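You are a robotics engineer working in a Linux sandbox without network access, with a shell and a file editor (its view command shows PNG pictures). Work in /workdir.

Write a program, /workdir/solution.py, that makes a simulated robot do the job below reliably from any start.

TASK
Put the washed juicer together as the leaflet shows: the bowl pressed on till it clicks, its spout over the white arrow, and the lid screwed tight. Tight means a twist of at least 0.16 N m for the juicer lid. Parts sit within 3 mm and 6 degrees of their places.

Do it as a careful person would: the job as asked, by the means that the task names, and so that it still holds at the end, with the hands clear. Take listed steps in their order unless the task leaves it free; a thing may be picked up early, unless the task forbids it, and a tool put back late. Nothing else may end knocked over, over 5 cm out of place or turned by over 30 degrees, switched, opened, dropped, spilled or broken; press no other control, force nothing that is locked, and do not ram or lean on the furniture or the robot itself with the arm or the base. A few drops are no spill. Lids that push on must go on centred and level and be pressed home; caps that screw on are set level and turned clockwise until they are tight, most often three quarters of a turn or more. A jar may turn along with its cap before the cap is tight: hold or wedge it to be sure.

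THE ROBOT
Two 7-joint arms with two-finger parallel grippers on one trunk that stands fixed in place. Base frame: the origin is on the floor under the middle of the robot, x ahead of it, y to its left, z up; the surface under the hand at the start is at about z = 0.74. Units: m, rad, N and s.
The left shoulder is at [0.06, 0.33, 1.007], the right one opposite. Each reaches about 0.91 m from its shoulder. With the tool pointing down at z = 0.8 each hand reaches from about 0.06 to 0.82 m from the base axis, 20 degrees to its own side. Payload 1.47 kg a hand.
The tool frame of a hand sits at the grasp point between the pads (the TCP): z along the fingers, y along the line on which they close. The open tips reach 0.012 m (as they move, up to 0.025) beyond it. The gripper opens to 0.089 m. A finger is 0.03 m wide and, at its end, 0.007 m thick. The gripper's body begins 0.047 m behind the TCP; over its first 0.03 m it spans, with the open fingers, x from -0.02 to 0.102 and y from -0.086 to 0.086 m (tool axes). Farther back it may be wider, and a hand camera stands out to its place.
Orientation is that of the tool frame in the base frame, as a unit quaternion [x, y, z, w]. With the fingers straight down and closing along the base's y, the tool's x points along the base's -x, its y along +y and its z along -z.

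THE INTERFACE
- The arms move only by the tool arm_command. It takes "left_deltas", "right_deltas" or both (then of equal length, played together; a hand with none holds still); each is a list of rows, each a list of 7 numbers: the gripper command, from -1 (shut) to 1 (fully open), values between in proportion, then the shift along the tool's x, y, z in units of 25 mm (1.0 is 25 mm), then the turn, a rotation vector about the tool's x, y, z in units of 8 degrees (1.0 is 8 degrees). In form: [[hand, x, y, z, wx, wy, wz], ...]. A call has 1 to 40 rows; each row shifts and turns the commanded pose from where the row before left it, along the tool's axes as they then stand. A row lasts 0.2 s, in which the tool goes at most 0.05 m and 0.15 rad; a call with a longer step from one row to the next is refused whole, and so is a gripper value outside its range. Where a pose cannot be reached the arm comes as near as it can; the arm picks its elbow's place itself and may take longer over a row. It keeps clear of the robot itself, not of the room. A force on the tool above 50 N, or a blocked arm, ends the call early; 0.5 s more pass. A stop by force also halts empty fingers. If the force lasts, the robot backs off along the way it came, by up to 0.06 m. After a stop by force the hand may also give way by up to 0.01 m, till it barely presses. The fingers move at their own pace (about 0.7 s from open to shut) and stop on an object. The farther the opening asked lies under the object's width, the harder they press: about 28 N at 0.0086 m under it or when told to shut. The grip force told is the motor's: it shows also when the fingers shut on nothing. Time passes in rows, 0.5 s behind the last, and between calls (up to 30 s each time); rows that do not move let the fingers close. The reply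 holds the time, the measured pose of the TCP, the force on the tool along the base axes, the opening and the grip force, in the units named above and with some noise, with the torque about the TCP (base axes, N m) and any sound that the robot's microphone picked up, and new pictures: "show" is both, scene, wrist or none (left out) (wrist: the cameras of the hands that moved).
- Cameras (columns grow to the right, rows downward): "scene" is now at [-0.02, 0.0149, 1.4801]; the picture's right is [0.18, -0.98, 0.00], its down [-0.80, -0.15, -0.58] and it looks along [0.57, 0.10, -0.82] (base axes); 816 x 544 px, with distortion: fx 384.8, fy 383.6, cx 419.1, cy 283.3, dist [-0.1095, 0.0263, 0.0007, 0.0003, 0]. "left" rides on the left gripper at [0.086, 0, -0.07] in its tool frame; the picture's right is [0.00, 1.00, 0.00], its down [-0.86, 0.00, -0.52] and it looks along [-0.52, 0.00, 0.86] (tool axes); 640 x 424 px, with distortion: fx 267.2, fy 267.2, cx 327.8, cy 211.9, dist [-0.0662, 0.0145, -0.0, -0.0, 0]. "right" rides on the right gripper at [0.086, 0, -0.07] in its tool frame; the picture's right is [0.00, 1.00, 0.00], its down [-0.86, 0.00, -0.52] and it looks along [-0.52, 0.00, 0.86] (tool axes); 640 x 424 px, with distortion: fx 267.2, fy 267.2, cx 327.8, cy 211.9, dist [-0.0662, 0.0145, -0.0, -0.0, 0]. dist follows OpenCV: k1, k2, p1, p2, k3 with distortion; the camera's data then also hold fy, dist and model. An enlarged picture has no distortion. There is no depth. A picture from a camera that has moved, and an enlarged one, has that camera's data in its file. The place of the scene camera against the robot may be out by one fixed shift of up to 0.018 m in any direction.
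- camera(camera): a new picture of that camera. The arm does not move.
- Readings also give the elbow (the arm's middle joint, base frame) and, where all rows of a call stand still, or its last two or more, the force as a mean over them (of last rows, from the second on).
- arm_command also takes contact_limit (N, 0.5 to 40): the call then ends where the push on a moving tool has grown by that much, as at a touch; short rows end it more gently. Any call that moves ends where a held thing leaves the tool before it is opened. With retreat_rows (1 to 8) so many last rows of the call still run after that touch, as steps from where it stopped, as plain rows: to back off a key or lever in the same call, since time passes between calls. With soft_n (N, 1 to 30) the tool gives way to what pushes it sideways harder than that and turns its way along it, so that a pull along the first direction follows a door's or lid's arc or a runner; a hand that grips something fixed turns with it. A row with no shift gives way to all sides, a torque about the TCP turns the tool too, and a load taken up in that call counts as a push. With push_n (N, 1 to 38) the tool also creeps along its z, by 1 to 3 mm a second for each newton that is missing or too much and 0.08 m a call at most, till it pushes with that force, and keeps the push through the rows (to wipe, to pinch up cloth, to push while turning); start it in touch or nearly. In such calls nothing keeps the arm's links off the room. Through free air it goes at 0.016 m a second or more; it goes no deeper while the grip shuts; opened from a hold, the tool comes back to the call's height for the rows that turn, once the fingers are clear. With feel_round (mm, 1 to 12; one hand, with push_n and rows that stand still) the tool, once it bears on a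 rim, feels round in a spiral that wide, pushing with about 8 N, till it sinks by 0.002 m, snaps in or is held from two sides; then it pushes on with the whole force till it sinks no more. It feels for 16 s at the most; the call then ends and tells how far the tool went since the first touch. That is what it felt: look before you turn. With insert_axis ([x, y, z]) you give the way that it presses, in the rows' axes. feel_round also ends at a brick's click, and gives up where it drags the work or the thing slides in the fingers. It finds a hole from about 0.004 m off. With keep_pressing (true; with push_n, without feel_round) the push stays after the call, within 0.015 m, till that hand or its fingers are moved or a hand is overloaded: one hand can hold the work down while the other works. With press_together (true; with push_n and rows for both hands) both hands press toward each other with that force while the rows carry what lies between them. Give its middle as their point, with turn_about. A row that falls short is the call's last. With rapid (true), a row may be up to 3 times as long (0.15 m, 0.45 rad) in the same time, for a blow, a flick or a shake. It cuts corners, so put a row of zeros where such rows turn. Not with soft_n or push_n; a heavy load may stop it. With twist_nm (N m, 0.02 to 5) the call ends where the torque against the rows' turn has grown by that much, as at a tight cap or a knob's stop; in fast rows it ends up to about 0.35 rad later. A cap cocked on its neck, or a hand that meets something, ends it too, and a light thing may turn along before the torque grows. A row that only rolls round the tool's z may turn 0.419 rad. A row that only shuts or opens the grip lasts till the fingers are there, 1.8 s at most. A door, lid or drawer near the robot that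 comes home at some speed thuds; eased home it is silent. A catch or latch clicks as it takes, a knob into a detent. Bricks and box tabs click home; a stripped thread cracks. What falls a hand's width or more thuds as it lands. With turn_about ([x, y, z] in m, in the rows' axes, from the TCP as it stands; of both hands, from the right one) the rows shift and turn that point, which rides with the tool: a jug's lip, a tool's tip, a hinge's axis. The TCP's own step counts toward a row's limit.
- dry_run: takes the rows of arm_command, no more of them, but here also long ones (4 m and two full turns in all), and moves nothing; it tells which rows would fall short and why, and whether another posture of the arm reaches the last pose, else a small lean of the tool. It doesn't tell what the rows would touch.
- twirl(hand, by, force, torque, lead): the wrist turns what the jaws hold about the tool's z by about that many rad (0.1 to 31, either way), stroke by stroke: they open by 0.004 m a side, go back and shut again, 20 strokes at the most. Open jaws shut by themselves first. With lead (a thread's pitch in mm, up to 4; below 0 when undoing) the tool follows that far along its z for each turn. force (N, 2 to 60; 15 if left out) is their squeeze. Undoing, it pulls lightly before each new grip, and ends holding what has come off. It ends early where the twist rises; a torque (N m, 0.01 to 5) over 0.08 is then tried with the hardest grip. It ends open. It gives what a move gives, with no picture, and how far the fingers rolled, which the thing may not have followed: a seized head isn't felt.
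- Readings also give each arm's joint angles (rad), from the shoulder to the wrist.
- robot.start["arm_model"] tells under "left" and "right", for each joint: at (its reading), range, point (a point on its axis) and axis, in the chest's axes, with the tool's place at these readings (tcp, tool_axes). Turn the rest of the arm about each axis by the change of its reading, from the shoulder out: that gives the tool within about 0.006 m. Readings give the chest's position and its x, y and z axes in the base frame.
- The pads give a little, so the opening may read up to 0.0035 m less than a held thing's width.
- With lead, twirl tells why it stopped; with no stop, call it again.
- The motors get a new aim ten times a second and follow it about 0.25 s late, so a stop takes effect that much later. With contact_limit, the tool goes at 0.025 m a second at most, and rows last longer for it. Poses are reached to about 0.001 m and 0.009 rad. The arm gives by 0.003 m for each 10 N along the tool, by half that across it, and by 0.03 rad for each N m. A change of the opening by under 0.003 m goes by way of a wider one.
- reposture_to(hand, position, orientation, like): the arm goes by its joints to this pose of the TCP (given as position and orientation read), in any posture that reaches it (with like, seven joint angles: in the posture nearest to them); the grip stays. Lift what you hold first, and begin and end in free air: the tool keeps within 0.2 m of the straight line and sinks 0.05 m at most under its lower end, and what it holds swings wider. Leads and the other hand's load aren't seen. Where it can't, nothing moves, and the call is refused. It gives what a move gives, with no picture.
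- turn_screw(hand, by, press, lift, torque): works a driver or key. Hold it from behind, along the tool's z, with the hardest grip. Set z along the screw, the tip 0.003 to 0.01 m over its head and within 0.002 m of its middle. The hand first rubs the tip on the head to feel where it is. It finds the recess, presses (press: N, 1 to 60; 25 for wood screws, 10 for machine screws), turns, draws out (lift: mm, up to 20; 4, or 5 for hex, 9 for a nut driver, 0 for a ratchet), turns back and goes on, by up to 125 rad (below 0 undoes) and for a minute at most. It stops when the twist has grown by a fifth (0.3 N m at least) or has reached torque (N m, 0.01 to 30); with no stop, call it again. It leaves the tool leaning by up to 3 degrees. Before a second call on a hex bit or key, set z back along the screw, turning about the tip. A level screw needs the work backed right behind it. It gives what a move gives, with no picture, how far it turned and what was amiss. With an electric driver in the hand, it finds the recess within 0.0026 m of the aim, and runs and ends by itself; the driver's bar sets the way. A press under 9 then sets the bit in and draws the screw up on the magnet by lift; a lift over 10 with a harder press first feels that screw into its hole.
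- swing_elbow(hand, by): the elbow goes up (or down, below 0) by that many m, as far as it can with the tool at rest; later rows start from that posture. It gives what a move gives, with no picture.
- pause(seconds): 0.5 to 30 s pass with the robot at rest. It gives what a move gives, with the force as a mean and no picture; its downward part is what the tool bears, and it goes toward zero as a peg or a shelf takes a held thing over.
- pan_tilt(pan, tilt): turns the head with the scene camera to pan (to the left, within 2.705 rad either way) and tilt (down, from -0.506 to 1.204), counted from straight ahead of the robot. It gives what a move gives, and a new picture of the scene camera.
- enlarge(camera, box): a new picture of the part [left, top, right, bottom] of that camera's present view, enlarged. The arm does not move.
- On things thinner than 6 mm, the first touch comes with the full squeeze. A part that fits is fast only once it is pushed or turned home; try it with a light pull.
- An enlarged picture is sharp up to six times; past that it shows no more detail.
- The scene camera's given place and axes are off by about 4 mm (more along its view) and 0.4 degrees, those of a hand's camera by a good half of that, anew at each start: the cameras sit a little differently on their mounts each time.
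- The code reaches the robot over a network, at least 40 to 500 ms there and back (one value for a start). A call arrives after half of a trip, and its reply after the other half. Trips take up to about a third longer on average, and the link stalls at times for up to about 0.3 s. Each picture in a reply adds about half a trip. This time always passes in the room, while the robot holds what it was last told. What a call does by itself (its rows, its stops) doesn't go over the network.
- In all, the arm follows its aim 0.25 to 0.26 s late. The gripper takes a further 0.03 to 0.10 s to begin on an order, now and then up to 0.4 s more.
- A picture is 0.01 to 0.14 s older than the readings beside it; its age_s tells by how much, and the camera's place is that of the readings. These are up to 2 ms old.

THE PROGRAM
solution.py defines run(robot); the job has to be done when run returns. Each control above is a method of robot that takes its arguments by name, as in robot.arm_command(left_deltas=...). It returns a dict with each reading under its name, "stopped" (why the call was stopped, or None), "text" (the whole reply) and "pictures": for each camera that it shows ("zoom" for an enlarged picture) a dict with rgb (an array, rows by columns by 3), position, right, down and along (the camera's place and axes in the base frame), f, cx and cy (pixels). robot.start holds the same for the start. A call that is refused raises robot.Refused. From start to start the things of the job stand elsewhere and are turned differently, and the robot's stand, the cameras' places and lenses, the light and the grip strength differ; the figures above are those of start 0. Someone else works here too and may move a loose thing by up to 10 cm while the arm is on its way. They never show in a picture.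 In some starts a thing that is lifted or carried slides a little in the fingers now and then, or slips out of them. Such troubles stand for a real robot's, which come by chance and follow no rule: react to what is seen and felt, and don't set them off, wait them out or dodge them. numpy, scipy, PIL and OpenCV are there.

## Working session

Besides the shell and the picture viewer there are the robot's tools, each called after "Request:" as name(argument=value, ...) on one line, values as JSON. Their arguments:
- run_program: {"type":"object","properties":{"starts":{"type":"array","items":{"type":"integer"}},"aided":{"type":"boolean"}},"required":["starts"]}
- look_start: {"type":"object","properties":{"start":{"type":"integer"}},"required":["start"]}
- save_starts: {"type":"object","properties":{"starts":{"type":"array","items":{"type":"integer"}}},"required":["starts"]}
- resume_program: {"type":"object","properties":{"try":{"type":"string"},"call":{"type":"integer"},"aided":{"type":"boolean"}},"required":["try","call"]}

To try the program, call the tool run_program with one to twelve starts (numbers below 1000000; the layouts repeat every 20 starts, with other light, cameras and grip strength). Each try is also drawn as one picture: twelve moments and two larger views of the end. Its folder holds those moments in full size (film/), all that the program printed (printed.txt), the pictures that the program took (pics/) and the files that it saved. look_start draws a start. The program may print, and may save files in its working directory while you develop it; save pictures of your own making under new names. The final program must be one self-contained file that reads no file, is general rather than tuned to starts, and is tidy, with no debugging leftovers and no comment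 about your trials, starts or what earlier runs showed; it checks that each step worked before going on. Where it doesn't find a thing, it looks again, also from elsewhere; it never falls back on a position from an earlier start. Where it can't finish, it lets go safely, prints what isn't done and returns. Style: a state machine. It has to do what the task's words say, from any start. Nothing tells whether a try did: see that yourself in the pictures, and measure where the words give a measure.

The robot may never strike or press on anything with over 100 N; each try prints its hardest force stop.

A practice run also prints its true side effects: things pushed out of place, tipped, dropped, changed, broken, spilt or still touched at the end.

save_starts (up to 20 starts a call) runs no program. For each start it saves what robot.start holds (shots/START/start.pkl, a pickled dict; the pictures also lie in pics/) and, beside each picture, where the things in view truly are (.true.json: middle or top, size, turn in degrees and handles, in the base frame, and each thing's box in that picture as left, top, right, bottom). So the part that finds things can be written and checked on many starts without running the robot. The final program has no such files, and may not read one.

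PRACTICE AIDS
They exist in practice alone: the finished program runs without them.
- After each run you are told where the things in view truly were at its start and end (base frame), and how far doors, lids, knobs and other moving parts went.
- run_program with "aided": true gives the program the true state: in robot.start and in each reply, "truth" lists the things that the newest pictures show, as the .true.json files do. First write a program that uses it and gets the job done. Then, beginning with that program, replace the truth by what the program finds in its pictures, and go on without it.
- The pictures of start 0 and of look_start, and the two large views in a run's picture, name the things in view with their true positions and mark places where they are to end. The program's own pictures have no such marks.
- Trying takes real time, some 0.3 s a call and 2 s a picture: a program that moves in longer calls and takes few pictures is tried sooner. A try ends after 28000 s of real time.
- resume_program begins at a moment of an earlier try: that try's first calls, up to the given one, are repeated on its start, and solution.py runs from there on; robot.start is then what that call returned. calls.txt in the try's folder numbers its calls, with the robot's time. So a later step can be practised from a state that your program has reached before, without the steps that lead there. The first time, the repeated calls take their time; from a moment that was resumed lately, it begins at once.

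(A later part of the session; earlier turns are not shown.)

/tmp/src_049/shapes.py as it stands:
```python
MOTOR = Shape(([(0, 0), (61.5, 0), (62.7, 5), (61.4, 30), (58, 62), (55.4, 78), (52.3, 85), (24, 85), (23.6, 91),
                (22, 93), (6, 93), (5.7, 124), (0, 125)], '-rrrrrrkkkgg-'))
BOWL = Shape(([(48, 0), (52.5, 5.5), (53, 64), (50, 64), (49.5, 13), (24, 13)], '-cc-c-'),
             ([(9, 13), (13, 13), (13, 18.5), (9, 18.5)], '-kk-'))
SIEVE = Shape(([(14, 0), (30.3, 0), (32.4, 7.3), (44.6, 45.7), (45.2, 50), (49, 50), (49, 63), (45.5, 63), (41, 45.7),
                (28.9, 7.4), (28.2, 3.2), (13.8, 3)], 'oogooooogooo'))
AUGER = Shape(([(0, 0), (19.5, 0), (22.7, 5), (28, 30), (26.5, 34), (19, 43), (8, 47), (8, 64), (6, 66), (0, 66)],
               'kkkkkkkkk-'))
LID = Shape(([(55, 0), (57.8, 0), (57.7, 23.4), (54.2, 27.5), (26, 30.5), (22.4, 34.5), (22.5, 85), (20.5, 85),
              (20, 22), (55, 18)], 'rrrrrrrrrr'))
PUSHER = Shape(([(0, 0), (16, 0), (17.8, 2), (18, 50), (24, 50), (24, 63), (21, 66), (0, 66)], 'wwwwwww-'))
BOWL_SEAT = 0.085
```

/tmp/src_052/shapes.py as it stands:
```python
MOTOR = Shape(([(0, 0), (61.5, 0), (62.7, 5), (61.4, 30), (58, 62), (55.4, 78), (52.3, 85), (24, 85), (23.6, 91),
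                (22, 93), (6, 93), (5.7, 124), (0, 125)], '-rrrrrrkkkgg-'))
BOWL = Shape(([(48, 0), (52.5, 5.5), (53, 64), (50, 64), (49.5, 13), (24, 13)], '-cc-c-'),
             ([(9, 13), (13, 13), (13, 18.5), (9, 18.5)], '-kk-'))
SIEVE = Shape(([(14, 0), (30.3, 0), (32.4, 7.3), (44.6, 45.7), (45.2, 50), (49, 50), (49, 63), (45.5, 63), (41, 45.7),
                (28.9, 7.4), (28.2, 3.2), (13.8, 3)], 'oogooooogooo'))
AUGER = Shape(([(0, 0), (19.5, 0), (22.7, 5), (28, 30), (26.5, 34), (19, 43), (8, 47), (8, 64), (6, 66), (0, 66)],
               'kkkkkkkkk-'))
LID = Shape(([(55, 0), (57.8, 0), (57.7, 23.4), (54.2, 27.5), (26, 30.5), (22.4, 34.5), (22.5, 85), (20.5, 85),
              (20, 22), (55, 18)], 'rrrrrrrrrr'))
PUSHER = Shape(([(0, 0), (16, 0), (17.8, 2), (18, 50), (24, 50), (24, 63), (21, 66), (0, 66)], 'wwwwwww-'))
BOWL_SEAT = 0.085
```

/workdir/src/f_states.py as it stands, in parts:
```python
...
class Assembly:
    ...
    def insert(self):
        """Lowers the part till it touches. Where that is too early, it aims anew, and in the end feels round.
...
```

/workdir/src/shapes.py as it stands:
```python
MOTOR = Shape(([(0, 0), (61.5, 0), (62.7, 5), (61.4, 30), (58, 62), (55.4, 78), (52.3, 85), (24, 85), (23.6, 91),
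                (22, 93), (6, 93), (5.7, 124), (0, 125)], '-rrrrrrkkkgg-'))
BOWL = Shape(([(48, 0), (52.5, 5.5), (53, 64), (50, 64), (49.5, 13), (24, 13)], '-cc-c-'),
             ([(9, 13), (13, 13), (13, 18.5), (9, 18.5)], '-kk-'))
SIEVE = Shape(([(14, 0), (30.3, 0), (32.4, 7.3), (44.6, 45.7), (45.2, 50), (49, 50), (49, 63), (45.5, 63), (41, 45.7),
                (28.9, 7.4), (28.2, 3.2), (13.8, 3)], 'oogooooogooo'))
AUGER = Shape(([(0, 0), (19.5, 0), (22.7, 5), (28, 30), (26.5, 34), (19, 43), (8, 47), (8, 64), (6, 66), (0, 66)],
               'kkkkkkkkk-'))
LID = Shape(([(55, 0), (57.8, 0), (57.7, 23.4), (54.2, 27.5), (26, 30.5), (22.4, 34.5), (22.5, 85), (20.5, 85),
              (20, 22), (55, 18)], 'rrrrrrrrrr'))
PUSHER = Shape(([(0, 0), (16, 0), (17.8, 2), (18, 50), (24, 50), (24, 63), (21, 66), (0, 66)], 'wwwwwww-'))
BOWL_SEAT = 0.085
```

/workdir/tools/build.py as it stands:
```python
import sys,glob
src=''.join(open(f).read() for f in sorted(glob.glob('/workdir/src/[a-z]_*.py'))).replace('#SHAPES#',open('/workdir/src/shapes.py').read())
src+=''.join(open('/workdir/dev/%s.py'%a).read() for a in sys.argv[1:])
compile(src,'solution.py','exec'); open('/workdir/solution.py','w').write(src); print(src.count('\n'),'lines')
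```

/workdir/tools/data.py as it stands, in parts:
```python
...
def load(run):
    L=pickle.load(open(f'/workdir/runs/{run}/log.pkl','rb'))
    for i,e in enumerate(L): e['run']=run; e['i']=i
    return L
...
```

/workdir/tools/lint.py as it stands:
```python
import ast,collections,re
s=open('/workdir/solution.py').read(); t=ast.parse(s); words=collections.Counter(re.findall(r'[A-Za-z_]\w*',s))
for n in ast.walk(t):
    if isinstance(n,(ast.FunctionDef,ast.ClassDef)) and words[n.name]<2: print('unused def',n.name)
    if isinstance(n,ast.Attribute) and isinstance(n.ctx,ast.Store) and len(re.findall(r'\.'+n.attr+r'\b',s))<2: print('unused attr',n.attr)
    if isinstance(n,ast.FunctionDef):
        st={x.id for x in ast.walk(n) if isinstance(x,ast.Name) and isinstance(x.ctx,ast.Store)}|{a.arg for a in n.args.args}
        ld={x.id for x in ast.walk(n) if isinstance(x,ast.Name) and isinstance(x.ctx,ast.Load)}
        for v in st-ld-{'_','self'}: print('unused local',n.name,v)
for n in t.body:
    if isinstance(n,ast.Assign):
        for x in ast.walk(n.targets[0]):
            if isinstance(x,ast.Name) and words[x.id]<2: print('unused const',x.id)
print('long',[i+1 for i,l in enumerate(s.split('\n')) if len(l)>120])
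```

Request:
run_program(starts=[164,165,166,167,168,169,170,171], aided=true)

```text
start 164: the program ran to its end; ended at 455 s after 224 calls; force stops 0; side effects: none; picture: runs/054_start164/film.png
truly, at the start (base frame, m): juicer sieve middle [0.667, -0.182, 0.771], turned 41.0 degrees; juicer auger middle [0.411, -0.044, 0.773], turned -130.0 degrees; juicer pusher middle [0.413, -0.133, 0.773], turned 89.0 degrees; juicer bowl middle [0.674, 0.175, 0.772], turned -98.0 degrees; juicer lid middle [0.479, 0.134, 0.782], turned -116.0 degrees; juicer motor middle [0.57, -0.025, 0.802], turned -90.0 degrees; blue bottle hood middle [0.465, 0.365, 0.762], turned 90.0 degrees
truly, at the end (base frame, m): juicer sieve middle [0.57, -0.026, 0.87], turned -150.0 degrees; juicer auger middle [0.416, -0.081, 0.768], turned -85.0 degrees; juicer pusher middle [0.411, -0.133, 0.773], turned 89.0 degrees; juicer bowl middle [0.549, -0.036, 0.857], turned -89.0 degrees; juicer lid middle [0.473, 0.136, 0.782], turned -114.0 degrees; yellow bottle collar middle [0.455, 0.455, 0.751], turned 90.0 degrees; mineral cartridge middle [0.605, -0.675, 0.785], turned 90.0 degrees; baby bottle caddy middle [0.595, 0.675, 0.76], turned -90.0 degrees; blue bottle collar middle [0.545, 0.455, 0.751], turned 90.0 degrees; blue bottle hood middle [0.465, 0.365, 0.762], turned 90.0 degrees; sediment cartridge middle [0.655, -0.605, 0.785], turned 90.0 degrees; pink bottle hood middle [0.555, 0.365, 0.762], turned 90.0 degrees; pink bottle collar middle [0.635, 0.455, 0.751], turned 90.0 degrees; blue baby bottle middle [0.465, 0.975, 0.8], turned -130.0 degrees; seal board middle [0.53, -0.89, 0.749], turned -90.0 degrees
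carry: dropped on purpose
carry: dropped on purpose
carry: the part slipped out of the fingers
carry: the part slipped out of the fingers
choose: no way to take hold of the auger
choose: no way to take hold of the auger
search: the auger is not to be seen
Not done: the auger is not in its place; the lid is not in its place; the pusher is not in its place.

start 165: the program ran to its end; ended at 800 s after 391 calls; force stops 0; side effects: jc pusher on the floor; jc lid was dropped, not set down; jc sieve was dropped, not set down; picture: runs/054_start165/film.png
truly, at the start (base frame, m): juicer sieve middle [0.657, -0.291, 0.771], turned -168.0 degrees; juicer auger middle [0.776, -0.072, 0.773], turned -39.0 degrees; juicer pusher middle [0.48, -0.142, 0.773], turned -170.0 degrees; juicer bowl middle [0.688, 0.098, 0.772], turned 174.0 degrees; juicer lid middle [0.511, 0.055, 0.782], turned 82.0 degrees; blue bottle hood middle [0.515, 0.265, 0.762], turned 90.0 degrees; pink bottle hood middle [0.605, 0.265, 0.762], turned 90.0 degrees; juicer motor middle [0.62, -0.125, 0.802], turned -90.0 degrees; yellow bottle collar middle [0.505, 0.355, 0.751], turned 90.0 degrees
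truly, at the end (base frame, m): juicer sieve middle [0.62, -0.125, 0.87], turned 158.0 degrees; juicer bowl middle [0.599, -0.136, 0.857], turned -90.0 degrees; juicer lid middle [0.62, -0.125, 0.922], turned 123.0 degrees; blue baby bottle middle [0.515, 0.875, 0.8], turned -130.0 degrees; baby bottle caddy middle [0.645, 0.575, 0.76], turned -90.0 degrees; pink baby bottle middle [0.6, 0.875, 0.8], turned 90.0 degrees; yellow bottle collar middle [0.505, 0.355, 0.751], turned 90.0 degrees
carry: dropped on purpose
carry: dropped on purpose
survey: it found no way there; nothing moved
carry: dropped on purpose
approach: the pusher is not where it was
approach: the pusher is not where it was
search: the pusher is not to be seen
approach: the pusher is not where it was
search: the pusher is not to be seen
Not done: the pusher is not in its place.

start 166: the program ran to its end; ended at 781 s after 325 calls; force stops 0; side effects: jc pusher on the floor; jc lid was dropped, not set down; jc sieve was dropped, not set down; picture: runs/054_start166/film.png
truly, at the start (base frame, m): juicer sieve middle [0.693, -0.131, 0.771], turned -23.0 degrees; juicer auger middle [0.479, -0.031, 0.773], turned 4.0 degrees; juicer pusher middle [0.438, 0.072, 0.773], turned -86.0 degrees; juicer bowl middle [0.709, 0.289, 0.772], turned -70.0 degrees; juicer lid middle [0.469, 0.28, 0.782], turned 139.0 degrees; juicer motor middle [0.62, 0.025, 0.802], turned -90.0 degrees; blue bottle hood middle [0.515, 0.415, 0.762], turned 90.0 degrees
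truly, at the end (base frame, m): juicer sieve middle [0.62, 0.025, 0.87], turned 33.0 degrees; juicer bowl middle [0.599, 0.014, 0.857], turned -89.0 degrees; juicer lid middle [0.62, 0.025, 0.922], turned 155.0 degrees; yellow bottle collar middle [0.505, 0.505, 0.751], turned 90.0 degrees; blue bottle hood middle [0.515, 0.415, 0.762], turned 90.0 degrees; mineral cartridge middle [0.655, -0.625, 0.785], turned 90.0 degrees; blue bottle collar middle [0.595, 0.505, 0.751], turned 90.0 degrees; pink bottle hood middle [0.605, 0.415, 0.762], turned 90.0 degrees; baby bottle caddy middle [0.645, 0.725, 0.76], turned -90.0 degrees; seal board middle [0.58, -0.84, 0.749], turned -90.0 degrees; sediment cartridge middle [0.705, -0.555, 0.785], turned 90.0 degrees
carry: dropped on purpose
choose: no way to take hold of the bowl
choose: no way to take hold of the bowl
choose: no way to take hold of the bowl
carry: dropped on purpose
carry: dropped on purpose
approach: the pusher is not where it was
search: the pusher is not to be seen
search: the pusher is not to be seen
Not done: the pusher is not in its place.

start 167: the program ran to its end; ended at 495 s after 267 calls; force stops 0; side effects: none; picture: runs/054_start167/film.png
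truly, at the start (base frame, m): juicer sieve middle [0.625, -0.177, 0.771], turned 44.0 degrees; juicer auger middle [0.406, 0.008, 0.773], turned 43.0 degrees; juicer pusher middle [0.495, -0.214, 0.773], turned 85.0 degrees; juicer bowl middle [0.658, 0.227, 0.772], turned 81.0 degrees; juicer lid middle [0.449, 0.2, 0.782], turned -61.0 degrees; blue bottle hood middle [0.465, 0.365, 0.762], turned 90.0 degrees; juicer motor middle [0.57, -0.025, 0.802], turned -90.0 degrees; pink bottle hood middle [0.555, 0.365, 0.762], turned 90.0 degrees
truly, at the end (base frame, m): juicer sieve middle [0.57, -0.026, 0.87], turned -131.0 degrees; juicer pusher middle [0.571, -0.025, 0.947], turned 106.0 degrees; juicer bowl middle [0.549, -0.036, 0.857], turned -91.0 degrees; juicer lid middle [0.57, -0.025, 0.922], turned -63.0 degrees; yellow bottle collar middle [0.455, 0.455, 0.751], turned 90.0 degrees; mineral cartridge middle [0.605, -0.675, 0.785], turned 90.0 degrees; baby bottle caddy middle [0.595, 0.675, 0.76], turned -90.0 degrees; blue bottle hood middle [0.466, 0.377, 0.762], turned 90.0 degrees; filter seal middle [0.53, -0.815, 0.76], turned 90.0 degrees; blue bottle collar middle [0.545, 0.455, 0.751], turned 90.0 degrees; sediment cartridge middle [0.655, -0.605, 0.785], turned 90.0 degrees; pink bottle hood middle [0.555, 0.365, 0.762], turned 90.0 degrees; filter seal middle [0.53, -0.89, 0.76], turned 90.0 degrees; pink bottle collar middle [0.635, 0.455, 0.751], turned 90.0 degrees; blue baby bottle middle [0.465, 0.975, 0.8], turned -130.0 degrees; seal board middle [0.53, -0.89, 0.749], turned -90.0 degrees
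carry: dropped on purpose
carry: dropped on purpose
carry: dropped on purpose
close_in: the fingers touched something
The juicer is put together.

start 168: the program ran to its end; ended at 269 s after 117 calls; force stops 0; side effects: jc sieve was dropped, not set down; jc bowl was dropped, not set down; picture: runs/054_start168/film.png
truly, at the start (base frame, m): juicer sieve middle [0.724, -0.131, 0.771], turned -138.0 degrees; juicer auger middle [0.486, 0.028, 0.773], turned -110.0 degrees; juicer pusher middle [0.513, -0.194, 0.773], turned 114.0 degrees; juicer bowl middle [0.698, 0.261, 0.772], turned -30.0 degrees; juicer lid middle [0.525, 0.228, 0.782], turned 93.0 degrees; juicer motor middle [0.62, 0.025, 0.802], turned -90.0 degrees
truly, at the end (base frame, m): juicer sieve middle [0.74, -0.072, 0.779], turned -167.0 degrees; juicer auger middle [0.486, 0.028, 0.773], turned -110.0 degrees; juicer pusher middle [0.513, -0.194, 0.773], turned 114.0 degrees; juicer bowl middle [0.599, 0.014, 0.857], turned -90.0 degrees; juicer lid middle [0.525, 0.228, 0.782], turned 93.0 degrees; yellow bottle collar middle [0.505, 0.505, 0.751], turned 90.0 degrees; blue bottle hood middle [0.515, 0.415, 0.762], turned 90.0 degrees; blue bottle collar middle [0.595, 0.505, 0.751], turned 90.0 degrees; pink bottle hood middle [0.605, 0.415, 0.762], turned 90.0 degrees; baby bottle caddy middle [0.645, 0.725, 0.76], turned -90.0 degrees; sediment cartridge middle [0.705, -0.555, 0.785], turned 90.0 degrees
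carry: dropped on purpose
carry: dropped on purpose
choose: no way to take hold of the sieve
choose: no way to take hold of the sieve
search: the sieve is not to be seen
Not done: the sieve is not in its place; the auger is not in its place; the lid is not in its place; the pusher is not in its place.

start 169: the program ran to its end; ended at 527 s after 244 calls; force stops 0; side effects: jc lid was dropped, not set down; jc bowl was dropped, not set down; jc auger was dropped, not set down; picture: runs/054_start169/film.png
truly, at the start (base frame, m): juicer sieve middle [0.706, -0.227, 0.771], turned -85.0 degrees; juicer auger middle [0.471, -0.232, 0.773], turned 14.0 degrees; juicer pusher middle [0.6, -0.243, 0.773], turned 114.0 degrees; juicer bowl middle [0.673, 0.127, 0.772], turned 75.0 degrees; juicer lid middle [0.444, 0.061, 0.782], turned -139.0 degrees; blue bottle hood middle [0.515, 0.315, 0.762], turned 90.0 degrees; juicer motor middle [0.62, -0.075, 0.802], turned -90.0 degrees
truly, at the end (base frame, m): juicer sieve middle [0.621, -0.074, 0.87], turned 139.0 degrees; juicer auger middle [0.62, -0.074, 0.877], turned 90.0 degrees; juicer pusher middle [0.6, -0.243, 0.773], turned 114.0 degrees; juicer bowl middle [0.599, -0.086, 0.857], turned -91.0 degrees; juicer lid middle [0.357, -0.397, 0.782], turned -168.0 degrees; yellow bottle collar middle [0.505, 0.405, 0.751], turned 90.0 degrees; mineral cartridge middle [0.655, -0.725, 0.785], turned 90.0 degrees; baby bottle caddy middle [0.645, 0.625, 0.76], turned -90.0 degrees; blue baby bottle middle [0.515, 0.925, 0.8], turned -130.0 degrees; sediment cartridge middle [0.705, -0.655, 0.785], turned 90.0 degrees; blue bottle collar middle [0.595, 0.405, 0.751], turned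 90.0 degrees
close_in: the bowl is not where it was
carry: dropped on purpose
carry: dropped on purpose
carry: the part slipped out of the fingers
carry: dropped on purpose
search: the lid is not to be seen
search: the lid is not to be seen
Not done: the lid is not in its place; the pusher is not in its place.

start 170: the program ran to its end; ended at 413 s after 228 calls; force stops 0; side effects: jc sieve was dropped, not set down; jc bowl was dropped, not set down; picture: runs/054_start170/film.png
truly, at the start (base frame, m): juicer sieve middle [0.674, -0.123, 0.771], turned 60.0 degrees; juicer auger middle [0.532, -0.122, 0.773], turned -97.0 degrees; juicer pusher middle [0.547, -0.196, 0.773], turned 83.0 degrees; juicer bowl middle [0.655, 0.212, 0.772], turned 11.0 degrees; juicer lid middle [0.453, 0.048, 0.782], turned 108.0 degrees; juicer motor middle [0.62, 0.025, 0.802], turned -90.0 degrees
truly, at the end (base frame, m): juicer sieve middle [0.62, 0.026, 0.87], turned 7.0 degrees; juicer pusher middle [0.619, 0.026, 0.947], turned 98.0 degrees; juicer bowl middle [0.598, 0.014, 0.857], turned -90.0 degrees; juicer lid middle [0.62, 0.025, 0.922], turned 81.0 degrees; yellow bottle collar middle [0.505, 0.505, 0.751], turned 90.0 degrees; blue bottle hood middle [0.515, 0.415, 0.762], turned 90.0 degrees; filter seal middle [0.58, -0.765, 0.76], turned 90.0 degrees; mineral cartridge middle [0.655, -0.625, 0.785], turned 90.0 degrees; blue bottle collar middle [0.595, 0.505, 0.751], turned 90.0 degrees; filter seal middle [0.58, -0.84, 0.76], turned 90.0 degrees; pink bottle hood middle [0.605, 0.415, 0.762], turned 90.0 degrees; baby bottle caddy middle [0.645, 0.725, 0.76], turned -90.0 degrees; seal board middle [0.58, -0.84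, 0.749], turned -90.0 degrees; sediment cartridge middle [0.705, -0.555, 0.785], turned 90.0 degrees
carry: dropped on purpose
carry: dropped on purpose
carry: dropped on purpose
The juicer is put together.

start 171: the program ran to its end; ended at 470 s after 256 calls; force stops 0; side effects: none; picture: runs/054_start171/film.png
truly, at the start (base frame, m): juicer sieve middle [0.768, -0.221, 0.771], turned -52.0 degrees; juicer auger middle [0.635, -0.236, 0.773], turned -121.0 degrees; juicer pusher middle [0.537, -0.085, 0.773], turned 112.0 degrees; juicer bowl middle [0.706, 0.184, 0.772], turned 178.0 degrees; juicer lid middle [0.516, 0.08, 0.782], turned -93.0 degrees; blue bottle hood middle [0.565, 0.315, 0.762], turned 90.0 degrees; juicer motor middle [0.67, -0.075, 0.802], turned -90.0 degrees
truly, at the end (base frame, m): juicer sieve middle [0.67, -0.074, 0.87], turned -39.0 degrees; juicer auger middle [0.67, -0.075, 0.877], turned -95.0 degrees; juicer pusher middle [0.671, -0.074, 0.947], turned 83.0 degrees; juicer bowl middle [0.649, -0.086, 0.857], turned -89.0 degrees; juicer lid middle [0.67, -0.075, 0.922], turned -111.0 degrees; yellow bottle collar middle [0.555, 0.405, 0.751], turned 90.0 degrees; blue baby bottle middle [0.565, 0.925, 0.8], turned -130.0 degrees
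carry: dropped on purpose
choose: no way to take hold of the bowl
carry: dropped on purpose
carry: dropped on purpose
The juicer is put together.
```

```bash
cd /workdir && f(){ grep -v '       f \[\|in hand err' runs/054_start$1/trace.txt | cut -c1-190; }; echo 164; f 164 | tail -42; echo; echo 169; f 169 | grep -n "auger\|!!\|FORCED\|\.\." | tail -42
```

```text
164
127  254.1 let_go   sieve  r (0.0s)
131  263.1 survey   sieve  r at [ 432 -244  773] t0 err [ 2.7 -0.8  1.6] t0 leaflet 0.790 edge 0.320 front 0.412 (0.6s)
132  263.1 choose   sieve  r at [ 432 -244  773] t0 plan c0.0 seat1 lam0 lean 0/0 roll -0.1/0.1 goal [ 0.57 -0.02  0.84] t0 (0.2s)
134  267.4 approach sieve  r at [ 429 -244  771] t0 err [-0.4 -0.5  0.5] t0 (0.1s)
139  275.1 close_in sieve  r at [ 428 -243  771] t0 err [-0.8 -0.3  0.2] t0 (0.3s)
142  278.0 take_hol sieve  r at [ 426 -246  778] t1 err [-0.2  1.3 -0.3] t1 w 6.4 over -92.8 (0.1s)
144  281.9 carry    sieve  r at [511 -60 937] t1 w 6.4 over 66.1 (0.1s)
148  285.2 align    sieve  r at [570 -26 930] t2 w 6.4 over 59.7 (0.3s)
149  289.4 insert   sieve  r at [570 -25 870] t2 w 6.4 over -0.9 (0.0s)
151  291.9 release  sieve  r at [ 426 -245  771] t0 (0.0s)
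152  291.9 check    sieve  r (0.1s)
156  299.6 survey   auger  r at [412 -45 773] t0 err [ 1.3 -1.   0. ] t0 leaflet 0.790 edge 0.320 front 0.412 (0.4s)
157  299.6 choose   auger  l at [412 -45 773] t0 plan c0.2 seat1 lam0 lean 0/0 roll -1.5/0.1 goal [ 0.57 -0.03  0.84] t0 (0.1s)
159  305.7 approach auger  l at [412 -44 773] t0 err [1.4 0.  0.1] t0 (0.1s)
164  313.1 close_in auger  l at [412 -44 773] t0 err [1.2 0.3 0.3] t0 (0.2s)
167  315.8 take_hol auger  l at [412 -43 781] t0 err [ 0.7  0.6 -0.4] t0 w 16.0 over -96.9 (0.1s)
169  318.8     .. arm_command ['heard: thud'] stopped in row 12 (left hand): the held thing left the tool; the commanded pose is now the measured one
169  318.8   !! carry Trouble('the part slipped out of the fingers')
169  318.8 carry    auger  l at [412 -44 773] t0 (0.1s)
171  323.2 recover  auger  l (0.0s)
174  326.6 survey   auger  l at [428 -76 768] t75 err [ 1.5 -0.6 -0.1] t75 leaflet 0.790 edge 0.320 front 0.412 (3.8s)
175  326.6 choose   auger  r at [428 -76 768] t75 plan c3.0 seat1 lam30 lean 47/30 roll 2.0/-0.0 goal [ 0.57 -0.03  0.84] t0 (0.1s)
177  338.4 approach auger  r at [424 -76 769] t75 err [-1.6 -0.9  0.8] t75 (0.1s)
182  345.9 close_in auger  r at [424 -76 769] t76 err [-2.3 -1.1  1.4] t75 (0.2s)
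185  348.8 take_hol auger  r at [423 -76 778] t76 err [ 2.1 -0.1 10.2] t76 w 15.7 over -74.5 (0.1s)
187  350.3     .. arm_command [] stopped in row 4 (right hand): the held thing left the tool; the commanded pose is now the measured one
187  350.3   !! carry Trouble('the part slipped out of the fingers')
187  350.3 carry    auger  r at [424 -76 769] t76 (0.1s)
189  354.5 recover  auger  r (0.0s)
194  366.2 survey   auger  r at [418 -82 768] t76 err [ 2.1 -1.  -0.1] t75 leaflet 0.790 edge 0.320 front 0.412 (3.2s)
194  366.2   !! choose Trouble('no way to take hold of the auger')
194  366.2 choose   auger  r (1.2s)
194  366.2 recover  auger  r (0.0s)
196  371.9 survey   auger  r at [418 -82 768] t76 err [ 2.2 -0.9 -0.1] t75 leaflet 0.790 edge 0.320 front 0.412 (3.6s)
196  371.9   !! choose Trouble('no way to take hold of the auger')
196  371.9 choose   auger  r (1.2s)
196  371.9 recover  auger  r (0.0s)
198  378.0 survey   auger  r leaflet 0.790 edge 0.320 front 0.412 (4.2s)
224  454.6   !! search Trouble('the auger is not to be seen')
224  454.6 search   auger  r (24.9s)
224  454.6 recover  auger  r (0.0s)
224  454.6 survey   auger  r leaflet 0.790 edge 0.320 front 0.412 (0.0s)

169
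7: 29   76.0   !! close_in Trouble('the bowl is not where it was')
15: 47  113.1     .. arm_command ['heard: thud'] 
16: 47  113.1 FORCED DROP at row 21 of 38 [0.64 0.02 0.95]
17: 47  113.1   !! carry Trouble('dropped on purpose')
27: 74  159.1     .. arm_command ['heard: snap'] stopped in row 4 (left hand): the force on the tool changed by as much as was asked; the commanded pose now lies on the row's line
37: 93  194.2     .. arm_command ['heard: thud'] 
38: 93  194.2 FORCED DROP at row 6 of 15 [ 0.68 -0.25  0.98]
39: 93  194.2   !! carry Trouble('dropped on purpose')
52:125  255.8 survey   auger  r at [ 470 -231  773] t0 err [-1.2  1.   0. ] t0 leaflet 0.798 edge 0.368 front 0.445 (0.3s)
53:126  255.8 choose   auger  r at [ 470 -231  773] t0 plan c0.0 seat1 lam0 lean 0/0 roll 0.0/0.1 goal [ 0.62 -0.07  0.84] t0 (0.1s)
54:128  260.5 approach auger  r at [ 472 -231  773] t0 err [0.9 0.9 0.1] t0 (0.1s)
55:133  268.6 close_in auger  r at [ 472 -231  773] t0 err [0.5 0.7 0.3] t0 (0.2s)
56:136  272.1 take_hol auger  r at [ 472 -231  782] t1 err [-0.2 -0.2  0.6] t0 w 16.0 over -95.9 (0.1s)
57:138  277.0     .. arm_command ['heard: thud'] 
58:138  277.0   !! carry Trouble('the part slipped out of the fingers')
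59:138  277.0 carry    auger  r at [ 472 -231  773] t0 (0.1s)
60:140  281.7 recover  auger  r (0.0s)
61:144  288.5 survey   auger  r at [ 477 -313  768] t77 err [-1.1  0.6 -0.4] t77 leaflet 0.798 edge 0.368 front 0.445 (3.0s)
62:145  288.5 choose   auger  r at [ 477 -313  768] t77 plan c3.6 seat1 lam30 lean 47/30 roll 2.5/-1.3 goal [ 0.62 -0.07  0.84] t0 (0.1s)
63:147  298.9 approach auger  r at [ 478 -313  767] t78 err [-0.   0.7 -1.1] t77 (0.1s)
64:152  307.0 close_in auger  r at [ 479 -314  767] t79 err [ 0.6  0.4 -0.8] t77 (0.2s)
65:155  310.5 take_hol auger  r at [ 479 -314  776] t78 err [ 0.5 -0.8 -0.1] t77 w 15.5 over -75.4 (0.1s)
66:158  320.6 carry    auger  r at [592 -25 950] t1 w 15.5 over 72.3 (0.1s)
67:162  324.0 align    auger  r at [622 -74 945] t1 w 15.5 over 67.8 (0.2s)
68:163  327.8 insert   auger  r at [621 -74 894] t1 w 15.5 over 16.4 (0.0s)
69:164  331.2     .. arm_command [] stopped in row 14 (right hand): the torque grew by the amount asked; the commanded pose is now the measured one
70:165  333.7 key_auge auger  r at [619 -74 877] t1 w 15.5 over -0.5 tq -0.01 F [1.4 1.4 3.1] turn 0 (0.0s)
71:167  337.2 release  auger  r at [ 479 -314  768] t78 (0.0s)
72:168  337.2 check    auger  r (0.1s)
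78:184  369.6 FORCED DROP at row 21 of 23 [ 0.56 -0.11  0.99]
79:184  369.6   !! carry Trouble('dropped on purpose')
83:216  452.2   !! search Trouble('the lid is not to be seen')
87:244  526.6   !! search Trouble('the lid is not to be seen')
```

```bash
cd /workdir && ls runs/054_start169 runs/054_start169/film; sed -n 134,143p runs/054_start169/calls.txt | cut -c1-260; grep -l "heard: thud" runs/*/trace.txt | while read f; do grep -H -A1 "heard: thud" $f | grep -B1 "slipped" | grep thud | cut -c1-170; done
```

```text
runs/054_start169:
calls.txt
film
film.png
log.pkl
pics
printed.txt
solution.py
trace.txt

runs/054_start169/film:
00_0s.png
01_43s.png
02_71s.png
03_102s.png
04_140s.png
05_195s.png
06_253s.png
07_321s.png
08_426s.png
09_481s.png
10_519s.png
11_527s.png
134 270.4 s arm_command
135 270.6 s camera
136 272.1 s arm_command
137 272.3 s dry_run
138 277.0 s arm_command
139 278.3 s arm_command
140 281.7 s arm_command
141 286.4 s arm_command
142 287.3 s reposture_to
143 288.5 s pan_tilt
runs/031_start10/trace.txt:132  286.5     .. arm_command ['heard: thud'] stopped in row 13 (right hand): the held thing left the tool; the commanded pose is now the measu
runs/031_start12/trace.txt:160  293.8     .. arm_command ['heard: thud'] stopped in row 10 (left hand): the held thing left the tool; the commanded pose is now the measur
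runs/048_start126/trace.txt:181  313.1     .. arm_command ['heard: thud'] stopped in row 9 (left hand): the held thing left the tool; the commanded pose is now the measur
runs/048_start129/trace.txt: 87  153.9     .. arm_command ['heard: thud'] stopped in row 13 (right hand): the held thing left the tool; the commanded pose is now the meas
runs/053_start162/trace.txt:159  309.5     .. arm_command ['heard: thud'] stopped in row 13 (right hand): the held thing left the tool; the commanded pose is now the meas
runs/054_start164/trace.txt:169  318.8     .. arm_command ['heard: thud'] stopped in row 12 (left hand): the held thing left the tool; the commanded pose is now the measu
runs/054_start169/trace.txt:138  277.0     .. arm_command ['heard: thud'] 
```

```bash
cd /workdir && cat > solution.py <<'E'
def run(robot):
    print(robot.start['text'][:1500])
    robot.pause(seconds=3)
E
```

```text
(no output)
```

Request:
resume_program(try="054_start169", call=138, aided=true)

```text
start 169: the program ran to its end; ended at 279 s after 1 calls; force stops 0; side effects: jc auger is still touched; jc bowl was dropped, not set down; jc sieve was dropped, not set down; picture: runs/055_start169/film.png
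truly, at the start (base frame, m): juicer sieve middle [0.706, -0.227, 0.771], turned -85.0 degrees; juicer auger middle [0.471, -0.232, 0.773], turned 14.0 degrees; juicer pusher middle [0.6, -0.243, 0.773], turned 114.0 degrees; juicer bowl middle [0.673, 0.127, 0.772], turned 75.0 degrees; juicer lid middle [0.444, 0.061, 0.782], turned -139.0 degrees; blue bottle hood middle [0.515, 0.315, 0.762], turned 90.0 degrees; juicer motor middle [0.62, -0.075, 0.802], turned -90.0 degrees
truly, at the end (base frame, m): juicer sieve middle [0.679, -0.3, 0.778], turned 3.0 degrees; juicer auger middle [0.559, -0.108, 0.95], turned 26.0 degrees; juicer pusher middle [0.6, -0.243, 0.773], turned 114.0 degrees; juicer bowl middle [0.599, -0.086, 0.857], turned -91.0 degrees; juicer lid middle [0.444, 0.061, 0.782], turned -139.0 degrees; juicer motor middle [0.62, -0.075, 0.802], turned -90.0 degrees; juicer leaflet middle [0.891, -0.006, 0.873], turned -86.0 degrees; yellow bottle collar middle [0.505, 0.405, 0.751], turned 90.0 degrees; baby bottle caddy middle [0.645, 0.625, 0.76], turned -90.0 degrees; blue baby bottle middle [0.515, 0.925, 0.8], turned -130.0 degrees; blue bottle collar middle [0.595, 0.405, 0.751], turned 90.0 degrees; blue bottle hood middle [0.515, 0.315, 0.762], turned 90.0 degrees
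time: 275.5
left_position: [0.3599, 0.6201, 1.0596]
left_orientation: [0.927, 0.375, -0.001, -0.002]
left_force: [0.1, -0.1, -0.6]
left_wrist_torque: [0.01, -0.01, 0.03]
left_grip_width: 0.0209
left_gripper_force: 0.2
left_joint angles: [-0.792, -0.211, 0.023, 1.998, 0.0, 1.353, 0.0]
left_elbow: [0.0565, 0.3211, 1.3038]
right_position: [0.5597, -0.1079, 0.9896]
right_orientation: [0.968, 0.252, -0.002, 0.0]
right_force: [0.1, -0.5, -0.4]
right_wrist_torque: [0.01, -0.01, -0.03]
right_grip_width: 0.016
right_gripper_force: 20.9
right_joint angles: [-0.11, 0.295, 0.611, 1.66, -0.175, 1.246, 0.028]
right_elbow: [0.1891, -0.3135, 1.2727]
right joints allow a turn about the tool's z of: [3.142, -3.491]
chest position: [0.0, -0.0, 1.0069]
chest axes: [[1.0, 0.0001, 0.0], [-0.0001, 1.0, 0.0], [0.0, 0.0, 1.0]]
head pan, tilt: [-0.002, 0.899]
```

```bash
cd /workdir && python3 tools/build.py && python3 tools/lint.py && tail -4 solution.py && f(){ grep -v '       f \[\|in hand err' runs/054_start$1/trace.txt | cut -c1-180; }; echo 168; f 168 | tail -22; echo; echo 169; f 169 | tail -13
```

```text
1646 lines
long []


def run(robot):
    Assembly(robot).run()
168
 69  140.1 survey   sieve  l at [ 727 -130  772] t0 err [2.8 1.3 0.6] t0 leaflet 0.834 edge 0.368 front 0.486 (0.5s)
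 70  140.1 choose   sieve  r at [ 727 -130  772] t0 plan c0.1 seat1 lam0 lean 0/0 roll -0.5/-0.5 goal [0.62 0.03 0.84] t0 (0.2s)
 72  147.0 approach sieve  r at [ 725 -131  772] t0 err [0.5 0.1 0.8] t0 (0.1s)
 77  156.2 close_in sieve  r at [ 724 -131  772] t0 err [0.3 0.5 0.7] t0 (0.3s)
 80  160.2 take_hol sieve  r at [ 723 -131  779] t0 err [0.1 0.9 1.1] t1 w 6.9 over -91.4 (0.1s)
 81  164.1 FORCED DROP at row 14 of 20 [ 0.62 -0.08  0.98]
 81  164.1   !! carry Trouble('dropped on purpose')
 81  164.1 carry    sieve  r at [ 723 -131  772] t0 (0.0s)
 83  168.7 recover  sieve  r (0.0s)
 87  176.2 survey   sieve  r at [742 -72 779] t69 err [1.7 0.3 0.1] t69 leaflet 0.834 edge 0.368 front 0.486 (3.7s)
 87  176.2   !! choose Trouble('no way to take hold of the sieve')
 87  176.2 choose   sieve  r (0.3s)
 87  176.2 recover  sieve  r (0.0s)
 89  181.9 survey   sieve  r at [741 -72 779] t70 err [1.4 0.4 0.3] t69 leaflet 0.834 edge 0.368 front 0.486 (3.4s)
 89  181.9   !! choose Trouble('no way to take hold of the sieve')
 89  181.9 choose   sieve  r (0.3s)
 89  181.9 recover  sieve  r (0.0s)
 91  187.4 survey   sieve  r leaflet 0.834 edge 0.368 front 0.486 (3.1s)
117  268.5   !! search Trouble('the sieve is not to be seen')
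117  268.5 search   sieve  r (27.1s)
117  268.5 recover  sieve  r (0.0s)
117  268.5 survey   sieve  r leaflet 0.834 edge 0.368 front 0.486 (0.0s)

169
184  369.6 FORCED DROP at row 21 of 23 [ 0.56 -0.11  0.99]
184  369.6   !! carry Trouble('dropped on purpose')
184  369.6 carry    lid    r at [443  62 783] t0 (0.0s)
186  374.0 recover  lid    r (0.0s)
190  381.0 survey   lid    r leaflet 0.798 edge 0.368 front 0.445 (2.3s)
216  452.2   !! search Trouble('the lid is not to be seen')
216  452.2 search   lid    r (16.7s)
216  452.2 recover  lid    r (0.0s)
218  456.6 survey   lid    r leaflet 0.798 edge 0.368 front 0.445 (1.8s)
244  526.6   !! search Trouble('the lid is not to be seen')
244  526.6 search   lid    r (17.7s)
244  526.6 recover  lid    r (0.0s)
244  526.6 survey   lid    r leaflet 0.798 edge 0.368 front 0.445 (0.0s)
```

Request:
run_program(starts=[172,173,174,175])

```text
start 172: the program ran to its end; ended at 346 s after 172 calls; force stops 0; side effects: none; picture: runs/056_start172/film.png
truly, at the start (base frame, m): juicer sieve middle [0.685, -0.149, 0.771], turned -51.0 degrees; juicer auger middle [0.512, -0.168, 0.773], turned 129.0 degrees; juicer pusher middle [0.498, -0.052, 0.773], turned 42.0 degrees; juicer bowl middle [0.722, 0.173, 0.772], turned -93.0 degrees; juicer lid middle [0.51, 0.182, 0.782], turned 165.0 degrees; juicer motor middle [0.62, 0.025, 0.802], turned -90.0 degrees
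truly, at the end (base frame, m): juicer sieve middle [0.62, 0.026, 0.87], turned -66.0 degrees; juicer pusher middle [0.62, 0.026, 0.947], turned -4.0 degrees; juicer bowl middle [0.599, 0.014, 0.857], turned -90.0 degrees; juicer lid middle [0.62, 0.025, 0.922], turned 158.0 degrees; yellow bottle collar middle [0.505, 0.505, 0.751], turned 90.0 degrees; blue bottle hood middle [0.515, 0.415, 0.762], turned 90.0 degrees; filter seal middle [0.58, -0.765, 0.76], turned 90.0 degrees; mineral cartridge middle [0.655, -0.625, 0.785], turned 90.0 degrees; blue bottle collar middle [0.595, 0.505, 0.751], turned 90.0 degrees; filter seal middle [0.58, -0.84, 0.76], turned 90.0 degrees; baby bottle caddy middle [0.645, 0.725, 0.76], turned -90.0 degrees; pink bottle hood middle [0.605, 0.415, 0.762], turned 90.0 degrees; seal board middle [0.58, -0.84, 0.749], turned -90.0 degrees; sediment cartridge middle [0.705, -0.555, 0.785], turned 90.0 degrees
The juicer is put together.

start 173: the program ran to its end; ended at 386 s after 174 calls; force stops 0; side effects: none; picture: runs/056_start173/film.png
truly, at the start (base frame, m): juicer sieve middle [0.726, -0.136, 0.771], turned -161.0 degrees; juicer auger middle [0.74, 0.086, 0.773], turned 157.0 degrees; juicer pusher middle [0.561, -0.143, 0.773], turned -19.0 degrees; juicer bowl middle [0.544, 0.252, 0.772], turned 111.0 degrees; juicer lid middle [0.436, -0.068, 0.782], turned -35.0 degrees; juicer motor middle [0.62, 0.025, 0.802], turned -90.0 degrees; blue bottle hood middle [0.515, 0.415, 0.762], turned 90.0 degrees
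truly, at the end (base frame, m): juicer sieve middle [0.621, 0.026, 0.87], turned -145.0 degrees; juicer auger middle [0.62, 0.025, 0.877], turned 148.0 degrees; juicer pusher middle [0.621, 0.025, 0.947], turned -4.0 degrees; juicer bowl middle [0.599, 0.014, 0.857], turned -90.0 degrees; juicer lid middle [0.62, 0.025, 0.922], turned -13.0 degrees; yellow bottle collar middle [0.505, 0.505, 0.751], turned 90.0 degrees; blue bottle hood middle [0.515, 0.415, 0.762], turned 90.0 degrees; filter seal middle [0.58, -0.765, 0.76], turned 90.0 degrees; mineral cartridge middle [0.655, -0.625, 0.785], turned 90.0 degrees; blue bottle collar middle [0.595, 0.505, 0.751], turned 90.0 degrees; filter seal middle [0.58, -0.84, 0.76], turned 90.0 degrees; pink bottle hood middle [0.605, 0.415, 0.762], turned 90.0 degrees; baby bottle caddy middle [0.645, 0.725, 0.76], turned -90.0 degrees; seal board middle [0.58, -0.84, 0.749], turned -90.0 degrees; sediment cartridge middle [0.705, -0.555, 0.785], turned 90.0 degrees
The juicer is put together.

start 174: the program ran to its end; ended at 349 s after 183 calls; force stops 0; side effects: none; picture: runs/056_start174/film.png
truly, at the start (base frame, m): juicer sieve middle [0.7, -0.126, 0.771], turned 95.0 degrees; juicer auger middle [0.448, -0.184, 0.773], turned -107.0 degrees; juicer pusher middle [0.703, -0.225, 0.773], turned -114.0 degrees; juicer bowl middle [0.661, 0.148, 0.772], turned 7.0 degrees; juicer lid middle [0.486, 0.128, 0.782], turned -37.0 degrees; blue bottle hood middle [0.465, 0.315, 0.762], turned 90.0 degrees; juicer motor middle [0.57, -0.075, 0.802], turned -90.0 degrees; pink bottle hood middle [0.555, 0.315, 0.762], turned 90.0 degrees
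truly, at the end (base frame, m): juicer sieve middle [0.57, -0.075, 0.87], turned 107.0 degrees; juicer pusher middle [0.57, -0.074, 0.947], turned -114.0 degrees; juicer bowl middle [0.549, -0.086, 0.857], turned -89.0 degrees; juicer lid middle [0.57, -0.075, 0.922], turned -50.0 degrees; mineral cartridge middle [0.605, -0.725, 0.785], turned 90.0 degrees; baby bottle caddy middle [0.595, 0.625, 0.76], turned -90.0 degrees; yellow bottle collar middle [0.455, 0.405, 0.751], turned 90.0 degrees; sediment cartridge middle [0.655, -0.655, 0.785], turned 90.0 degrees; blue baby bottle middle [0.465, 0.925, 0.8], turned -130.0 degrees; blue bottle collar middle [0.545, 0.405, 0.751], turned 90.0 degrees; filter seal middle [0.53, -0.865, 0.76], turned 90.0 degrees; blue bottle hood middle [0.465, 0.315, 0.762], turned 90.0 degrees; pink baby bottle middle [0.55, 0.925, 0.8], turned 90.0 degrees
The juicer is put together.

start 175: the program ran to its end; ended at 400 s after 176 calls; force stops 0; side effects: none; picture: runs/056_start175/film.png
truly, at the start (base frame, m): juicer sieve middle [0.628, -0.065, 0.771], turned 17.0 degrees; juicer auger middle [0.745, 0.012, 0.773], turned -56.0 degrees; juicer pusher middle [0.493, -0.013, 0.773], turned 2.0 degrees; juicer bowl middle [0.64, 0.336, 0.772], turned 174.0 degrees; juicer lid middle [0.473, 0.218, 0.782], turned -86.0 degrees; juicer motor middle [0.62, 0.075, 0.802], turned -90.0 degrees; blue bottle hood middle [0.515, 0.465, 0.762], turned 90.0 degrees; pink bottle hood middle [0.605, 0.465, 0.762], turned 90.0 degrees
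truly, at the end (base frame, m): juicer sieve middle [0.62, 0.075, 0.87], turned 15.0 degrees; juicer pusher middle [0.62, 0.076, 0.947], turned 31.0 degrees; juicer bowl middle [0.598, 0.065, 0.857], turned -91.0 degrees; juicer lid middle [0.62, 0.075, 0.922], turned -98.0 degrees; yellow bottle collar middle [0.505, 0.555, 0.751], turned 90.0 degrees; blue bottle hood middle [0.515, 0.465, 0.762], turned 90.0 degrees; filter seal middle [0.58, -0.715, 0.76], turned 90.0 degrees; blue bottle collar middle [0.595, 0.555, 0.751], turned 90.0 degrees; mineral cartridge middle [0.655, -0.575, 0.785], turned 90.0 degrees; filter seal middle [0.58, -0.79, 0.76], turned 90.0 degrees; pink bottle hood middle [0.605, 0.465, 0.762], turned 90.0 degrees; seal board middle [0.58, -0.79, 0.749], turned -90.0 degrees; filter seal middle [0.58, -0.865, 0.76], turned 90.0 degrees; baby bottle caddy middle [0.645, 0.775, 0.76], turned -90.0 degrees
The juicer is put together.
```

```bash
cd /workdir && cp solution.py dev/good_056.py && python3 - <<'E'
import sys; sys.path.insert(0,'tools')
from data import *
for run in ('054_start165','054_start166'):
    last=None
    for e in load(run):
        t=e['truth'].get('pusher')
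        if t and (last is None or np.linalg.norm(np.array(t['centre'])-last)>0.004): print(run,e['n'],e['tag'],e['name'],t['centre'],t['tilt']); last=np.array(t['centre'])
    print('last seen',[ (e['n'],e['tag'],e['name']) for e in load(run) if 'juicer pusher' in e['seen']][-1])
E
f(){ grep -v '       f \[\|in hand err' runs/054_start$1/trace.txt | cut -c1-175; }; f 165 | grep -A4 'FORCED\|no way there' | grep -v "carry  \|recover\|on purpose"; echo; f 166 | grep -A6 FORCED | grep -v "carry  \|recover\|on purpose"
```

```text
054_start165 0 start None [0.48, -0.142, 0.773] 0
054_start165 40 survey bowl [0.451, -0.164, 0.762] 82
054_start165 200 survey lid [0.138, -1.091, 0.022] 82
last seen (200, 'survey', 'lid')
054_start166 0 start None [0.438, 0.072, 0.773] 0
054_start166 40 survey bowl [0.051, -0.348, 0.022] 82
last seen (271, 'survey', 'pusher')
 35   79.9 FORCED DROP at row 21 of 27 [ 0.58 -0.08  0.95]
 41   93.0 survey   bowl   l at [538 -82 801] t72 err [  7.9 -10.   14.6] t72 yaw -57.0 leaflet 0.850 edge 0.368 front 0.479 (7.4s)
--
 81  157.0 FORCED DROP at row 7 of 14 [ 0.63 -0.29  0.98]
 87  166.7 survey   sieve  r at [ 661 -452  771] t180 err [-2.1  1.8 -0.3] t180 leaflet 0.850 edge 0.368 front 0.479 (4.7s)
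--
126  244.1   !! survey Refused('it found no way there; nothing moved')
126  244.1 survey   sieve  r leaflet 0.850 edge 0.368 front 0.479 (0.0s)
131  252.2 survey   sieve  r at [ 515 -295  772] t0 err [-1.  2.  1.] t0 leaflet 0.850 edge 0.368 front 0.479 (0.9s)
132  252.2 choose   sieve  r at [ 515 -295  772] t0 plan c0.0 seat1 lam0 lean 0/0 roll 0.0/-0.0 goal [ 0.62 -0.13  0.84] t0 (0.2s)
--
195  350.7 FORCED DROP at row 18 of 21 [ 0.55 -0.14  1.  ]
196  351.7     .. arm_command ['heard: thud, thud'] 
197  354.8     .. arm_command ['heard: thud'] 

 35   85.7 FORCED DROP at row 19 of 23 [0.55 0.03 0.95]
 36   86.8     .. arm_command ['heard: thud'] 
 37   90.1     .. arm_command ['heard: thud'] 
 41   97.9 survey   bowl   l leaflet 0.846 edge 0.368 front 0.437 (4.8s)
--
137  371.8 FORCED DROP at row 15 of 16 [ 0.55 -0.02  0.98]
143  383.9 survey   sieve  r at [550 -78 772] t0 err [1.3 1.4 1.3] t0 leaflet 0.846 edge 0.368 front 0.437 (0.8s)
144  383.9 choose   sieve  r at [550 -78 772] t0 plan c0.1 seat1 lam0 lean 0/0 roll -0.1/-0.5 goal [0.62 0.03 0.84] t0 (0.2s)
146  390.1 approach sieve  r at [550 -79 772] t0 err [0.6 0.1 0.7] t0 (0.1s)
--
207  498.4 FORCED DROP at row 15 of 23 [0.62 0.19 1.  ]
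213  509.3 survey   lid    l at [638 181 783] t0 err [-1.6  0.9  1.3] t0 leaflet 0.846 edge 0.368 front 0.437 (0.5s)
214  509.3 choose   lid    l at [638 181 783] t0 plan c0.1 seat1 lam0 lean 0/0 roll -0.5/-0.0 goal [0.62 0.03 0.88] t0 (0.1s)
216  515.0 approach lid    l at [640 181 783] t0 err [-0.3  1.4  0.8] t0 (0.1s)
```

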